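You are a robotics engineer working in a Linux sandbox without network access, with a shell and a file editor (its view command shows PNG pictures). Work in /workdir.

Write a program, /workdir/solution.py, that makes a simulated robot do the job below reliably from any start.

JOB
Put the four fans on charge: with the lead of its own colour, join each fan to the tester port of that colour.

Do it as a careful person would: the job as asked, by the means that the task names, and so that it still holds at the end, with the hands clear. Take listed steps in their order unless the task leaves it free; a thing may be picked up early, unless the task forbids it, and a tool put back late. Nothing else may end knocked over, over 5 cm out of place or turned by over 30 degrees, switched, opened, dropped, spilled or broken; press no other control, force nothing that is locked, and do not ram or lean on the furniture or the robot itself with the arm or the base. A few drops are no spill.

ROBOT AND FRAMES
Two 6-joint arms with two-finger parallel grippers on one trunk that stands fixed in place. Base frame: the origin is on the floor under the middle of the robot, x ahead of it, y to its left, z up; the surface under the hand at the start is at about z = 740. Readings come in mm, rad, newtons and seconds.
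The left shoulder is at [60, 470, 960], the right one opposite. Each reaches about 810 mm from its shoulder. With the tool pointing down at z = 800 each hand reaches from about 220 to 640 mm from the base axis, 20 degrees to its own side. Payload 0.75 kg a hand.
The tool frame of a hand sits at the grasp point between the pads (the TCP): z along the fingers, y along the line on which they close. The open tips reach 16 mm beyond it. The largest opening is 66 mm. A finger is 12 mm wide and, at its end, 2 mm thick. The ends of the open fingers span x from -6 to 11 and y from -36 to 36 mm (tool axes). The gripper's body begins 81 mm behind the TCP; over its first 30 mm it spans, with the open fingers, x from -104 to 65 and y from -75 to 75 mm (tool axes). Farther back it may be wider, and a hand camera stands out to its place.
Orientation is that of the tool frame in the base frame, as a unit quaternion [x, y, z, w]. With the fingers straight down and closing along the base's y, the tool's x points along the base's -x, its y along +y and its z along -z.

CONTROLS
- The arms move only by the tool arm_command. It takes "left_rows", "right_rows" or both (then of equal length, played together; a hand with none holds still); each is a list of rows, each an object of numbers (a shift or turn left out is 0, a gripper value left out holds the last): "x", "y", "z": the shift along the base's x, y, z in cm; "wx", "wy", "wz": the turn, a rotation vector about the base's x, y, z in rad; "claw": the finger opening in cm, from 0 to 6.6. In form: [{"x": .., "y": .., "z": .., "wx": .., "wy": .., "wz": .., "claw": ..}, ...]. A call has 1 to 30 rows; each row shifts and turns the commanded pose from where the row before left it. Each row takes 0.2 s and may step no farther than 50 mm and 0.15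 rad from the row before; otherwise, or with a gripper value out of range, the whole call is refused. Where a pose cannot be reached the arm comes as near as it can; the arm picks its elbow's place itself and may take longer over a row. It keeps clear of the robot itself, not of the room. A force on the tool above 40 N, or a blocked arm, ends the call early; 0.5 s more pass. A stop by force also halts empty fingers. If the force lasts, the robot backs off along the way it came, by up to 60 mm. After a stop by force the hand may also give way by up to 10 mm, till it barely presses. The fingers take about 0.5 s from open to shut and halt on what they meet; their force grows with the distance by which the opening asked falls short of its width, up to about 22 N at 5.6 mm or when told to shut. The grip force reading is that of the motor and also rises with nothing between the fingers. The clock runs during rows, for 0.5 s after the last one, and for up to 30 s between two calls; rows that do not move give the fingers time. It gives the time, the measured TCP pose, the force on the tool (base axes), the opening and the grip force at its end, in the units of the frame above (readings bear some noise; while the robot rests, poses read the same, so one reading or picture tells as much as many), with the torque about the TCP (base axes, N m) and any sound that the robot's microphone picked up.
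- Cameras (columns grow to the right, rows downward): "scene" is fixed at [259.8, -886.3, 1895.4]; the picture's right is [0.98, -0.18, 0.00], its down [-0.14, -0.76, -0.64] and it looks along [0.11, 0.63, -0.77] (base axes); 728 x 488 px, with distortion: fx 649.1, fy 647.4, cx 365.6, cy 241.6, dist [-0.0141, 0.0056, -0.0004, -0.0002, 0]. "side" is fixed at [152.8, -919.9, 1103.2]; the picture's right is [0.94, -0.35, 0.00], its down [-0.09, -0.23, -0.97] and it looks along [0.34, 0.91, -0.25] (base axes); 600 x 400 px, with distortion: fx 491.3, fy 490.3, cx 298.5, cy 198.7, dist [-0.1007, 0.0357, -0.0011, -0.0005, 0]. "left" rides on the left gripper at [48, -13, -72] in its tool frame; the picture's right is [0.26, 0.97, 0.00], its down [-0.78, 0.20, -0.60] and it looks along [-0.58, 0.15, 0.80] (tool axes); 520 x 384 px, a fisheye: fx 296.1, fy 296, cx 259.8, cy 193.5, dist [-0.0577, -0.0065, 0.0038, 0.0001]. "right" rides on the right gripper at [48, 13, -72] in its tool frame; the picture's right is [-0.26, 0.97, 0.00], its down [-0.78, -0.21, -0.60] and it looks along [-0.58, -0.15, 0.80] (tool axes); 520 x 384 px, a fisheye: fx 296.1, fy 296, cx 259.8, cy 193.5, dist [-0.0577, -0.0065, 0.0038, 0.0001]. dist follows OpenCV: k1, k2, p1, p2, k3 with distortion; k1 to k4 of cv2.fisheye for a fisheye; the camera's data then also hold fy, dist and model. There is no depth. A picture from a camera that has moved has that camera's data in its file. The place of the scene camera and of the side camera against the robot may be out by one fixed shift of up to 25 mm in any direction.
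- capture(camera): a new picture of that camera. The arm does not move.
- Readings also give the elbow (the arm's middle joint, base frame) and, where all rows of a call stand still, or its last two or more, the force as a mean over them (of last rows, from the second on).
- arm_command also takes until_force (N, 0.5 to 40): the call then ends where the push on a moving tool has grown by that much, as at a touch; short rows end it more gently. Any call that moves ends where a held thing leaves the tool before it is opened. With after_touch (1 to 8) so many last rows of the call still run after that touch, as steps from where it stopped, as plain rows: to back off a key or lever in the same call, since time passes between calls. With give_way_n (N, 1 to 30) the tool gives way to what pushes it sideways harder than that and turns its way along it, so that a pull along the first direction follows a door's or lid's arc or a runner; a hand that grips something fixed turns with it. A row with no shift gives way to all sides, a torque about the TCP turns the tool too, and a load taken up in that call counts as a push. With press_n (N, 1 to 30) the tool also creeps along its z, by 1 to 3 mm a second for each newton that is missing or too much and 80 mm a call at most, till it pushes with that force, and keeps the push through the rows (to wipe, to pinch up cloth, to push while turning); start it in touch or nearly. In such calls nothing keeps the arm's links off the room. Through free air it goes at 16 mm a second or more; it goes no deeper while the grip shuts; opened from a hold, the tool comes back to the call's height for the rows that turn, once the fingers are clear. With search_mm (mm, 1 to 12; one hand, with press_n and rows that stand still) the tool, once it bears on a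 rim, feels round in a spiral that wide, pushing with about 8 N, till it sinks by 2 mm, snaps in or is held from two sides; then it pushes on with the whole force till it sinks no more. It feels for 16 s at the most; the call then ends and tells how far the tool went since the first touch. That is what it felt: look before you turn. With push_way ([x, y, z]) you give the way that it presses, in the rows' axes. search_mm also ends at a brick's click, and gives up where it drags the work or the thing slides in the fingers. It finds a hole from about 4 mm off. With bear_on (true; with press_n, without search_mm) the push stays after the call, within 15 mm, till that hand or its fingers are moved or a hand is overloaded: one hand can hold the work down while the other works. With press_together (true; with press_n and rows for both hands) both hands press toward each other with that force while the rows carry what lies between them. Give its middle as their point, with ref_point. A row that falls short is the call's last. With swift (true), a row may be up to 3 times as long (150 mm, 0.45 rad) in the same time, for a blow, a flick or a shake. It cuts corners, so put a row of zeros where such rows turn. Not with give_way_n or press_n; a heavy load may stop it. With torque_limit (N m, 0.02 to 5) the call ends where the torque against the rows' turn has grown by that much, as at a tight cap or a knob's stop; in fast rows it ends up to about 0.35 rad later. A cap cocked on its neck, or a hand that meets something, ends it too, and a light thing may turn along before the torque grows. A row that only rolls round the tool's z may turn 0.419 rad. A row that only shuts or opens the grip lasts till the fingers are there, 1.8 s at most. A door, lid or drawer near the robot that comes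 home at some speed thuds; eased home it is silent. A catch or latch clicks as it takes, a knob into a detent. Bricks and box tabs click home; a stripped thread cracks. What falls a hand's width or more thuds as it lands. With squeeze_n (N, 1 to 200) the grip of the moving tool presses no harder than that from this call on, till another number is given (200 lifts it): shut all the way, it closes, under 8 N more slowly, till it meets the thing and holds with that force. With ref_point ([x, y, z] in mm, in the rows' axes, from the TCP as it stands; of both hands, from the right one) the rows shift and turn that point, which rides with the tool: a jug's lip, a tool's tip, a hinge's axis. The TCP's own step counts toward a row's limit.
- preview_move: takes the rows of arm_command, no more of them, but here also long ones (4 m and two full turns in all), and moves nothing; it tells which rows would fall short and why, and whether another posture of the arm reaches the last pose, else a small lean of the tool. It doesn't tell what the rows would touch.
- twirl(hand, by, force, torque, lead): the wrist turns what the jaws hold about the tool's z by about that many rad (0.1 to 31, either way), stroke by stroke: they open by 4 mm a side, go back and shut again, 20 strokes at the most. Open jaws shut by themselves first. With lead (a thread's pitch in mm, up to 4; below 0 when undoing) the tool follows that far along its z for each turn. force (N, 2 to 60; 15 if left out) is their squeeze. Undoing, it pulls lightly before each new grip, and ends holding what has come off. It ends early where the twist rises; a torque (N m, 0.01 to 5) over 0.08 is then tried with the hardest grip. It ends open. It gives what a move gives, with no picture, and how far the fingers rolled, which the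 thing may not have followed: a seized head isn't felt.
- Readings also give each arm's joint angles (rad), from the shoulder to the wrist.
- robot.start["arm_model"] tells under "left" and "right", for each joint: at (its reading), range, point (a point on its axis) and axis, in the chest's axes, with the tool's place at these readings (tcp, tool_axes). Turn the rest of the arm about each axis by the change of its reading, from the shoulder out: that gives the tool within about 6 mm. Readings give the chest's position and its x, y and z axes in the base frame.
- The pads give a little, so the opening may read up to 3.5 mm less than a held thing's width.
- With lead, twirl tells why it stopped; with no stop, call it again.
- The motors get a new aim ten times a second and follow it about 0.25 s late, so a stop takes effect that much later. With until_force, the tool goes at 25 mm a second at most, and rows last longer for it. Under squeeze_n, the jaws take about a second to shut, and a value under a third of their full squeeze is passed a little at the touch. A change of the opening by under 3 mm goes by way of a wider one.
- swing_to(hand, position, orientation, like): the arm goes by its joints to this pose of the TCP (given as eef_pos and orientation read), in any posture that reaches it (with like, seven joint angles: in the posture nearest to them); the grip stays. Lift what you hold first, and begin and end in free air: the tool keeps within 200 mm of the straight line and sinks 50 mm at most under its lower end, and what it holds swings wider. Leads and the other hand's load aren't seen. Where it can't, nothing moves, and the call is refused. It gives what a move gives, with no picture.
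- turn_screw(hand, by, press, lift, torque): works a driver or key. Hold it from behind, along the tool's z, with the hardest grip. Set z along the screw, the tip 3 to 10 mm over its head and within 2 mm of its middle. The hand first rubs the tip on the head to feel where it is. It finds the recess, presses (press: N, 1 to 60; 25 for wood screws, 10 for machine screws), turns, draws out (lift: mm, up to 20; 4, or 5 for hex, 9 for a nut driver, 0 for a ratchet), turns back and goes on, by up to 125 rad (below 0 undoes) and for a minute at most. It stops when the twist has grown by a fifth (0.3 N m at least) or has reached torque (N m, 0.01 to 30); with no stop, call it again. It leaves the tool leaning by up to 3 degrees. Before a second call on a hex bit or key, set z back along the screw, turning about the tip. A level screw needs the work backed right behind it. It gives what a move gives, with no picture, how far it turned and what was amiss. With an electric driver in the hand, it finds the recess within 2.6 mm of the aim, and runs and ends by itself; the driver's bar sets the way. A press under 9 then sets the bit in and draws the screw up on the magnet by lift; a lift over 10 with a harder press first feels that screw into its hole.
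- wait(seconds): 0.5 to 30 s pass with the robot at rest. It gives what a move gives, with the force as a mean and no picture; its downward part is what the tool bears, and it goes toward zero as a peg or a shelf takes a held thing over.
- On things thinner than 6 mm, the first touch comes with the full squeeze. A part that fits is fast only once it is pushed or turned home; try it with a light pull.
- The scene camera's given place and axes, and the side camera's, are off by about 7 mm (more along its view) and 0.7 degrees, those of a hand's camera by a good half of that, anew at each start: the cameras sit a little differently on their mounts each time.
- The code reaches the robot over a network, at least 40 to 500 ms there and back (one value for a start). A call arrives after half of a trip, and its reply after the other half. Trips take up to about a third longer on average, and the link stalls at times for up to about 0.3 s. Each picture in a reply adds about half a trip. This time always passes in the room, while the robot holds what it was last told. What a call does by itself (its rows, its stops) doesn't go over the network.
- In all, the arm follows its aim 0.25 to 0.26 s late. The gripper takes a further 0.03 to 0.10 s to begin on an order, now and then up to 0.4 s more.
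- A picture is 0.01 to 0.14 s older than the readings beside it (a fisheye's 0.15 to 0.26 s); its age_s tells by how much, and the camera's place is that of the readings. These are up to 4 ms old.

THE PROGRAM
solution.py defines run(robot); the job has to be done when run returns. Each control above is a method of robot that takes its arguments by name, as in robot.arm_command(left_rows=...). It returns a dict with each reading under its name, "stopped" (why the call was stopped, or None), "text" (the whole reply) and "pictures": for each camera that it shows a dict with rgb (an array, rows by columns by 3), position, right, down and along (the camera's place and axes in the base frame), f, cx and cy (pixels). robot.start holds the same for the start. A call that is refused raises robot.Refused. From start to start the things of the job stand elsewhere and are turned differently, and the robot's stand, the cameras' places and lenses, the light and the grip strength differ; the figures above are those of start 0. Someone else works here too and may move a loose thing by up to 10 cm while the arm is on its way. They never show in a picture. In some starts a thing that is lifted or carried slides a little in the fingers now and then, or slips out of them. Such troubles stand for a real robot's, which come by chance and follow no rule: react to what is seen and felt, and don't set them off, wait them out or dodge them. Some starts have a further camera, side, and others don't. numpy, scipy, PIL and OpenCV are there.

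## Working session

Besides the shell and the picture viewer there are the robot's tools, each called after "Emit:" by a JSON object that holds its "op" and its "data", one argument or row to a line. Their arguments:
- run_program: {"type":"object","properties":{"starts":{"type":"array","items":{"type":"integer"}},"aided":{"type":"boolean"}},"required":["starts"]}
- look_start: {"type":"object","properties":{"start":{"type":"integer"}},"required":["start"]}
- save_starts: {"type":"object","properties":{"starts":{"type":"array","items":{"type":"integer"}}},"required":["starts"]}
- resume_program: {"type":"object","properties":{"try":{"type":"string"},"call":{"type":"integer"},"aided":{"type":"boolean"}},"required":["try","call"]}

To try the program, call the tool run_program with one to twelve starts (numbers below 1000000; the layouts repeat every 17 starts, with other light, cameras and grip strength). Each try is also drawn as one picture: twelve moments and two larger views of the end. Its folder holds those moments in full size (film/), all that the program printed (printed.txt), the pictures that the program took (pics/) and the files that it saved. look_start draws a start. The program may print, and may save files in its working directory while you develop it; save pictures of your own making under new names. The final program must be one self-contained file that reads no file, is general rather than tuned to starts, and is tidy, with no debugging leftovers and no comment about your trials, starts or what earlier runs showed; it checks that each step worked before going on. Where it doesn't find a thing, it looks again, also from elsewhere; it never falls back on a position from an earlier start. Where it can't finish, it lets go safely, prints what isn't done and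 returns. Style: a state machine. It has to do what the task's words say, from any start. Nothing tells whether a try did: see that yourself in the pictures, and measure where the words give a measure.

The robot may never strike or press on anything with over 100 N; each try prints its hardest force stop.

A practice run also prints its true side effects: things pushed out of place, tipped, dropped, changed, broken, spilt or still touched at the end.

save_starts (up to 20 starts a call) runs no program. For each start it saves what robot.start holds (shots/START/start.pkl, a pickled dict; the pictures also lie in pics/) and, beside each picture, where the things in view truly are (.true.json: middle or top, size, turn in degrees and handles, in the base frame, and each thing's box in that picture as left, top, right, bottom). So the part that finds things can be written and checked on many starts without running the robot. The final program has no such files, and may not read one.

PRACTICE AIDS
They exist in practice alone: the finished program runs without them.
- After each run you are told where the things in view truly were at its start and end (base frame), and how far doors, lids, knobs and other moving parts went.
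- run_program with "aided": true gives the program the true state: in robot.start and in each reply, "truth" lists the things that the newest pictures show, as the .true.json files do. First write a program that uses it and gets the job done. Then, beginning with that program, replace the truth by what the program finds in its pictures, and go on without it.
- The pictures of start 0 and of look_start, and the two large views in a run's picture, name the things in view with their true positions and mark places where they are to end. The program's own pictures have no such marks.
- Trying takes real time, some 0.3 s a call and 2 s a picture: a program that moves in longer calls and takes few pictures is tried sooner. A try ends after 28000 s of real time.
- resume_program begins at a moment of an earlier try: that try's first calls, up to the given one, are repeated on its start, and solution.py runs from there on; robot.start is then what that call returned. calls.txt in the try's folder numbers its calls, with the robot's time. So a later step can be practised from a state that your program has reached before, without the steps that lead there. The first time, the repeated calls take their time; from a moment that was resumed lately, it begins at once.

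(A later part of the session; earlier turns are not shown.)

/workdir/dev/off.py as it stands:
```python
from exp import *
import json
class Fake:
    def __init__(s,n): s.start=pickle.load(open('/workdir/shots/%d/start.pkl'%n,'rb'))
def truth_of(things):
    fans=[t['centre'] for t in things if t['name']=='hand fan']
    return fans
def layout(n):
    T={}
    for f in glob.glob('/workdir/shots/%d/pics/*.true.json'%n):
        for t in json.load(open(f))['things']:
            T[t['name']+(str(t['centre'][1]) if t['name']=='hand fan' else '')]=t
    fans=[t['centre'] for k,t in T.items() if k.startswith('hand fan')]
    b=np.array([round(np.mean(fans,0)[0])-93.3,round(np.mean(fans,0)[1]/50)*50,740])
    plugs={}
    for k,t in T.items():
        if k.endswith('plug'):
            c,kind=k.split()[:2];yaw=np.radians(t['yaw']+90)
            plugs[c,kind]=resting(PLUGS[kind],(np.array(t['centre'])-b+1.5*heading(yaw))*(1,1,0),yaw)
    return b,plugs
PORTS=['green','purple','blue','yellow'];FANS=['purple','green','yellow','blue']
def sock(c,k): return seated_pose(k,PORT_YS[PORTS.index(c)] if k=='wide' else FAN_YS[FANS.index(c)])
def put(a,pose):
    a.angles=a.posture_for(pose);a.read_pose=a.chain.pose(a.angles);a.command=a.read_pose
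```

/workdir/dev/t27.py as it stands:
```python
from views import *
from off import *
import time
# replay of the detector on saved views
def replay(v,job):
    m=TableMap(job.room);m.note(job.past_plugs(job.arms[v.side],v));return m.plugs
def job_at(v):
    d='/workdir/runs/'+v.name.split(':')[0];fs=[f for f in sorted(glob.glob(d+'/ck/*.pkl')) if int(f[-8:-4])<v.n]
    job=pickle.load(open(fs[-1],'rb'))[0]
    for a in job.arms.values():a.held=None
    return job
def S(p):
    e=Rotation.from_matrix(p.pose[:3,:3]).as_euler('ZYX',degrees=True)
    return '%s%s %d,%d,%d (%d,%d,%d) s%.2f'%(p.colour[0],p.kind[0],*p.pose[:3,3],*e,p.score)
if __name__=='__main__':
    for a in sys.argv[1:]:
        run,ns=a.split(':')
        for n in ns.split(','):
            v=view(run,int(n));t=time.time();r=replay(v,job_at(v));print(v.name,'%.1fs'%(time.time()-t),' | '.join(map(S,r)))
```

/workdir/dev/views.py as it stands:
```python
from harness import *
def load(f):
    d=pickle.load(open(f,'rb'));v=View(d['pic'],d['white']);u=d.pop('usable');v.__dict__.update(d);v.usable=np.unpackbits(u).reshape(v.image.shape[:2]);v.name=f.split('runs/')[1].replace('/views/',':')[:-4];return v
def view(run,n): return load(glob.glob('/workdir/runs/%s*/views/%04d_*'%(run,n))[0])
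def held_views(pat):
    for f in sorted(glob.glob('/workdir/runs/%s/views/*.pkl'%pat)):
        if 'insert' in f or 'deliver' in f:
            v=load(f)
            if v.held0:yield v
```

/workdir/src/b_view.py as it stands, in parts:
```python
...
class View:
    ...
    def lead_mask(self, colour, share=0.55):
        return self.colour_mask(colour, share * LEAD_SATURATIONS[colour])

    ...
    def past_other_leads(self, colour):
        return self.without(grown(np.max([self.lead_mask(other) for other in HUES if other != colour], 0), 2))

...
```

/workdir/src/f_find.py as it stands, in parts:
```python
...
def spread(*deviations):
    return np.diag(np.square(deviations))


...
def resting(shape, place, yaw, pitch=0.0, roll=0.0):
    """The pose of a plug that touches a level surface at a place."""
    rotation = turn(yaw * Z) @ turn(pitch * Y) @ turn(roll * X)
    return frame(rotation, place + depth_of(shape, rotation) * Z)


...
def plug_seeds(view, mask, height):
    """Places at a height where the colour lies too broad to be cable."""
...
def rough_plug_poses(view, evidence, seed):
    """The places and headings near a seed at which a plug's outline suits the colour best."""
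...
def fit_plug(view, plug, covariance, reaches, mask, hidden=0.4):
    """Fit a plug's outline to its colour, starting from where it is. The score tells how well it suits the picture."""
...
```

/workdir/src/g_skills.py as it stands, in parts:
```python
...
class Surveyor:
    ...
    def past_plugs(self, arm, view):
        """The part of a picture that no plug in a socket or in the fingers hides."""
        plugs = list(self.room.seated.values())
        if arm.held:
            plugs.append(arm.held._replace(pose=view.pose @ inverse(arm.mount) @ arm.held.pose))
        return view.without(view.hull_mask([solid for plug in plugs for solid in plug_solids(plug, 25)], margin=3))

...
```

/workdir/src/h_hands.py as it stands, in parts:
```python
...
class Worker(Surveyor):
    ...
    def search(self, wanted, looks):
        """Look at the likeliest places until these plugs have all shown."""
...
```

```bash
cd /workdir; python3 - <<'E'
import json,glob
for s in range(17):
    f=glob.glob('/workdir/shots/%d/**/*scene*.true.json'%s,recursive=True)
    t=json.load(open(f[0]));t=t if isinstance(t,list) else t.get('things',t)
    fans=[x for x in t if 'fan' in x['name']]
    k='centre'
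    x0=fans[0][k][0]-93.3;y0=(max(f[k][1] for f in fans)+min(f[k][1] for f in fans))/2
    print(s,'y0',y0,' '.join('%s%s(%d,%d)'%(x['name'][0],x['name'].split()[1][0],x[k][0]-x0,x[k][1]-y0) for x in sorted(t,key=lambda x:x['name']) if 'plug' in x['name']))
E
cat > dev/t28.py <<'E'
# flat and tilted fits on the hover views, against the width that the following grasp felt
from t27 import *
import re
rows=[]
for d in sorted(glob.glob('/workdir/runs/02[78]_*')):
    L=open(d+'/out.txt').read().split('== ')
    for i,b in enumerate(L):
        m=re.match(r"pick call (\d+) t=\d+ \(.*?\) sb [\d.]+ (\w)(\w) \[(.*?)\]",b)
        g=re.search(r'grasp \w+ w ([\d.]+)',b)
        if not(m and g):continue
        f=glob.glob('%s/views/%04d_approach*'%(d,int(m[1])))
        if not f:continue
        v=load(f[0]);colour=[c for c in HUES if c[0]==m[2]][0];kind='wide' if m[3]=='w' else 'narrow';place=np.array(m[4].split(),float)
        job=job_at(v);w=job.past_plugs(job.arms[v.side],v).past_other_leads(colour);mask=w.lead_mask(colour)&w.usable
        seeds=plug_seeds(w,mask,4.5)
        if not seeds:continue
        seed=min(seeds,key=lambda s:np.linalg.norm(s-place))
        scale = w.focal[0] / np.linalg.norm(seed - w.pose[:3, 3])
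        guesses = rough_plug_poses(w, (2.0 * mask - w.usable).astype(np.float32), seed)
        def best_fit(tilts, covariance):
            fits = []
            for (place, yaw), tilt in product(guesses, tilts):
                pose = resting(PLUGS[kind], np.r_[place[:2], 0], yaw, *tilt)
                ray = place - w.pose[:3, 3]
                pose[:2, 3] += ray[:2] * (pose[2, 3] - place[2]) / ray[2]
                fits.append(fit_plug(w, Plug(colour, kind, pose), covariance, (2 + 1.5 * scale, 2 + 0.5 * scale), mask))
            return max(fits, key=lambda plug: plug.score)
        flat = best_fit([(0, 0)], spread(3, 3, 1.2, 0.02, 0.02, 0.12));t=best_fit(TILTS, spread(3, 3, 2, 0.15, 0.15, 0.15))
        W=float(g[1]);reg=abs(W+.9-PLUGS[kind].width)<1.4
        if flat.score<0.93 or not reg: print(d[-7:],m[1],'REG' if reg else '---',W,S(flat),'|',S(t),flush=True)
E
cd dev; python3 t28.py
```

```text
0 y0 0.0 bn(144,-434) bw(167,-392) gn(78,285) gw(52,325) pn(-25,370) pw(-27,418) yn(-62,-190) yw(-91,-151)
1 y0 50.0 bn(109,-407) bw(89,-364) gn(170,143) gw(146,181) pn(-66,361) pw(-63,409) yn(-91,-202) yw(-74,-157)
2 y0 50.0 bn(121,-429) bw(92,-391) gn(150,201) gw(172,244) pn(-18,396) pw(-46,435) yn(-26,-256) yw(-37,-209)
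3 y0 50.0 bn(73,-431) bw(103,-393) gn(149,166) gw(169,210) pn(27,401) pw(53,441) yn(31,-262) yw(40,-248)
4 y0 50.0 bn(28,-415) bw(8,-371) gn(156,273) gw(150,321) pn(145,376) pw(143,424) yn(-48,-306) yw(-23,-265)
5 y0 0.0 bn(93,-398) bw(75,-353) gn(-60,123) gw(-61,171) pn(-55,288) pw(-48,336) yn(137,-268) yw(159,-225)
6 y0 50.0 bn(90,-415) bw(91,-367) gn(55,273) gw(45,320) pn(163,318) pw(149,364) yn(27,-299) yw(8,-255)
7 y0 150.0 bn(121,-335) bw(126,-287) gn(123,306) gw(128,354) pn(10,371) pw(38,410) yn(-17,-287) yw(-40,-245)
8 y0 0.0 bn(-18,-439) bw(0,-394) gn(-56,162) gw(-30,202) pn(120,355) pw(99,398) yn(125,-333) yw(134,-286)
9 y0 100.0 bn(-48,-435) bw(-76,-396) gn(-61,127) gw(-51,174) pn(97,365) pw(109,412) yn(17,-297) yw(5,-251)
10 y0 0.0 bn(30,-430) bw(20,-383) gn(-69,234) gw(-67,282) pn(80,394) pw(71,441) yn(142,-314) yw(127,-269)
11 y0 100.0 bn(106,-364) bw(96,-317) gn(-66,134) gw(-61,182) pn(42,376) pw(60,421) yn(-57,-216) yw(-71,-170)
12 y0 100.0 bn(165,-346) bw(150,-301) gn(-57,228) gw(-39,273) pn(56,356) pw(46,403) yn(12,-282) yw(-9,-239)
13 y0 0.0 bn(-40,-440) bw(-9,-403) gn(170,237) gw(158,284) pn(116,393) pw(92,434) yn(59,-317) yw(91,-280)
14 y0 -50.0 bn(-11,-411) bw(-18,-364) gn(-35,223) gw(-17,268) pn(132,337) pw(162,375) yn(102,-291) yw(130,-252)
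15 y0 100.0 bn(112,-415) bw(125,-365) gn(-80,269) gw(-62,313) pn(126,285) pw(155,323) yn(139,-319) yw(112,-279)
16 y0 0.0 bn(157,-337) bw(129,-299) gn(-41,264) gw(-61,307) pn(84,402) pw(87,450) yn(-46,-288) yw(-29,-243)
start34 103 REG 14.7 yw -89,-149,2 (37,0,1) s0.92 | yw -90,-149,2 (38,0,3) s0.94
start34 180 REG 12.1 yn -57,-187,3 (14,0,0) s0.83 | yn -60,-187,6 (14,3,1) s0.88
start38 92 REG 14.7 yw -21,-266,2 (-30,0,0) s0.83 | yw -22,-265,4 (-30,0,-1) s0.83
start38 145 REG 11.6 bn -30,-340,2 (-45,0,0) s0.88 | bn -30,-340,3 (-45,0,0) s0.88
start41 365 REG 11.8 pn -74,244,4 (64,0,0) s0.74 | pn -74,242,5 (65,1,1) s0.91
start43 140 REG 15.0 bw -154,-100,5 (63,2,0) s0.89 | bw -154,-100,5 (63,2,0) s0.89
start43 239 REG 11.8 pn -28,302,3 (49,0,0) s0.76 | pn -28,301,3 (50,0,0) s0.76
start47 215 REG 11.9 pn 83,271,4 (29,0,0) s0.85 | pn 83,271,5 (28,14,-3) s0.91
start47 231 REG 11.7 pn 49,324,3 (34,0,0) s0.91 | pn 48,324,4 (34,0,0) s0.91
start47 308 REG 11.6 gn 42,321,3 (37,0,0) s0.91 | gn 42,321,3 (37,1,0) s0.94
start51 120 REG 14.8 bw 167,-394,3 (-27,0,0) s0.89 | bw 167,-393,4 (-27,2,-1) s0.97
start51 285 REG 12.0 gn 5,246,4 (73,0,0) s0.47 | gn 5,247,7 (73,-14,-1) s0.39
start51 319 REG 11.8 gn -62,233,7 (101,0,-1) s0.85 | gn -62,232,8 (100,4,-4) s0.94
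start51 350 --- 7.5 gn -130,251,4 (71,0,0) s0.28 | gn -133,245,15 (71,8,92) s0.92
start51 367 --- 7.4 gn 18,477,4 (136,0,0) s0.25 | gn 22,476,8 (137,-2,91) s1.00
start51 384 --- 7.5 gn -58,477,4 (100,0,0) s0.31 | gn -55,474,8 (99,0,90) s1.00
start51 401 --- 7.4 gn -19,468,4 (83,0,0) s0.33 | gn -18,464,8 (83,-1,92) s1.00
start51 418 --- 7.5 gn 39,478,4 (81,0,0) s0.31 | gn 40,473,8 (81,1,92) s0.96
start51 435 --- 7.3 gn -41,467,3 (82,0,0) s0.22 | gn -43,467,8 (82,-2,92) s1.00
start51 452 --- 7.3 gn 11,477,4 (81,0,0) s0.29 | gn 12,473,8 (81,-2,92) s1.00
start51 469 --- 7.7 gn -70,471,4 (85,0,0) s0.30 | gn -68,467,9 (85,0,92) s1.00
start51 486 --- 7.5 gn -155,478,4 (102,0,0) s0.28 | gn -156,474,10 (102,0,92) s1.00
start51 533 --- 14.2 gn -160,479,5 (160,0,0) s0.71 | gn -156,477,8 (159,4,34) s0.94
start51 566 --- 14.0 gn -155,478,9 (157,0,0) s0.65 | gn -157,479,6 (157,4,34) s1.00
start51 604 --- 7.3 gw -156,488,4 (178,0,0) s0.30 | gw -155,487,3 (179,-3,57) s0.89
start52 126 --- 12.0 gw -19,482,3 (143,0,-1) s0.18 | gw -2,476,24 (154,15,97) s0.48
start52 149 REG 15.0 gw 83,432,5 (151,0,0) s0.76 | gw 82,433,5 (152,9,-2) s1.00
start52 326 REG 11.6 pn -89,242,4 (78,1,0) s0.79 | pn -89,240,6 (79,4,-1) s0.82
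start53 157 REG 11.9 bn 13,-325,3 (-45,0,0) s0.91 | bn 13,-325,3 (-45,0,0) s0.91
start53 208 REG 11.8 pn -14,342,4 (58,0,0) s0.91 | pn -14,341,5 (59,1,-1) s0.91
start54 184 REG 14.9 bw 102,-395,3 (-34,1,0) s0.89 | bw 101,-394,4 (-34,2,-1) s0.92
start54 371 --- 14.1 gn -171,298,8 (74,0,0) s0.84 | gn -171,299,6 (74,1,44) s1.00
start54 391 --- 14.0 gn -182,297,4 (82,0,0) s0.38 | gn -181,290,11 (85,10,12) s0.86
start54 403 --- 14.1 gn -177,293,8 (90,0,0) s0.79 | gn -177,295,6 (90,0,48) s0.94
start54 428 --- 13.6 gn -174,289,10 (87,0,0) s0.76 | gn -174,293,5 (87,0,29) s1.00
start54 440 --- 13.9 gn -173,287,8 (87,0,0) s0.79 | gn -173,291,5 (87,1,20) s1.00
start55 219 --- 7.6 pn 19,301,4 (52,0,0) s0.26 | pn 17,300,14 (52,2,97) s0.92
start55 261 REG 11.7 gn 27,268,5 (56,0,0) s0.78 | gn 27,268,6 (58,17,5) s0.96
start58 143 REG 16.3 bw -81,-199,6 (-16,0,0) s0.55 | bw -79,-200,7 (-22,17,-19) s0.97
start58 166 --- 7.7 bw -109,-299,4 (-41,0,0) s0.15 | bw -105,-299,11 (-48,7,84) s0.55
start58 205 --- 8.0 bw -102,-276,5 (-93,0,0) s0.22 | bw -99,-275,14 (-95,8,84) s0.79
start58 236 REG 14.8 bw -80,-213,2 (-12,0,0) s0.92 | bw -80,-213,2 (-11,0,0) s0.94
start58 274 REG 11.9 bn -24,-232,4 (-63,0,0) s0.52 | bn -23,-233,6 (-66,21,-5) s0.57
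start58 292 REG 11.5 yn -22,-231,2 (-26,1,0) s0.76 | yn -24,-231,4 (-25,4,-4) s0.85
start58 318 REG 11.6 bn -54,-277,5 (-96,0,0) s0.79 | bn -53,-276,7 (-96,6,-3) s0.85
start58 369 REG 11.9 gn 10,242,4 (61,0,0) s0.47 | gn 11,244,8 (62,26,1) s0.53
start58 386 REG 11.9 gn -32,326,3 (81,0,0) s0.88 | gn -32,324,5 (81,2,-1) s0.88
start60 170 --- 4.6 gn -51,119,4 (13,0,0) s1.00 | gn -52,119,4 (13,0,0) s1.00
start60 224 --- 0.0 gn -12,115,3 (-143,0,0) s0.24 | gn -20,117,11 (16,16,37) s0.39
start60 250 REG 15.2 gw -70,187,5 (63,0,1) s0.83 | gw -70,188,4 (63,1,7) s1.00
start60 341 REG 11.8 yn -127,-225,1 (-67,0,-1) s0.73 | yn -128,-224,2 (-66,0,-11) s0.91
start60 375 REG 11.7 yn -128,-223,2 (-67,0,0) s0.68 | yn -128,-222,3 (-68,3,-8) s0.76
start60 392 REG 11.6 yn -128,-224,2 (-67,0,0) s0.66 | yn -129,-219,8 (-69,11,-75) s0.81
start60 409 REG 11.6 yn -128,-223,1 (-67,0,-1) s0.70 | yn -128,-222,3 (-66,2,4) s0.97
start60 426 REG 11.7 yn -127,-224,1 (-67,0,0) s0.67 | yn -127,-221,6 (-69,8,-15) s0.82
start60 443 REG 11.7 yn -127,-224,1 (-67,0,0) s0.70 | yn -127,-223,3 (-68,3,-9) s0.79
start60 460 REG 11.9 yn -126,-223,1 (-66,0,-1) s0.68 | yn -127,-222,3 (-67,3,-10) s0.79
start60 477 REG 11.7 yn -128,-224,1 (-67,0,-1) s0.70 | yn -128,-223,3 (-66,2,4) s1.00
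start60 494 REG 11.8 yn -127,-224,1 (-67,0,-1) s0.71 | yn -127,-223,3 (-68,3,-9) s0.85
start60 512 REG 11.9 pn 10,285,3 (35,0,0) s0.91 | pn 9,284,4 (35,0,1) s0.94
start60 571 REG 11.6 yn -127,-223,2 (-67,0,0) s0.68 | yn -127,-222,3 (-68,4,-8) s0.79
start60 588 REG 11.5 yn -127,-223,1 (-67,0,-1) s0.73 | yn -127,-223,2 (-67,2,-9) s0.82
start60 605 REG 11.9 yn -128,-223,1 (-67,0,-1) s0.68 | yn -128,-222,3 (-68,3,-9) s0.76
start60 622 REG 12.1 yn -127,-222,2 (-67,0,0) s0.68 | yn -127,-222,2 (-66,3,0) s0.82
start60 656 REG 11.6 yn -127,-225,0 (-67,0,-2) s0.78 | yn -127,-223,4 (-67,3,4) s0.97
start60 673 REG 11.7 yn -128,-222,1 (-67,0,-1) s0.73 | yn -128,-221,2 (-66,3,0) s0.82
start60 690 REG 11.9 yn -127,-223,1 (-67,0,-1) s0.79 | yn -127,-223,2 (-66,0,-8) s0.94
start60 707 REG 12.2 yn -127,-223,2 (-67,0,0) s0.70 | yn -127,-222,3 (-65,2,4) s0.94
start60 724 REG 11.7 yn -127,-224,2 (-67,0,0) s0.70 | yn -127,-224,3 (-67,2,-9) s0.79
```

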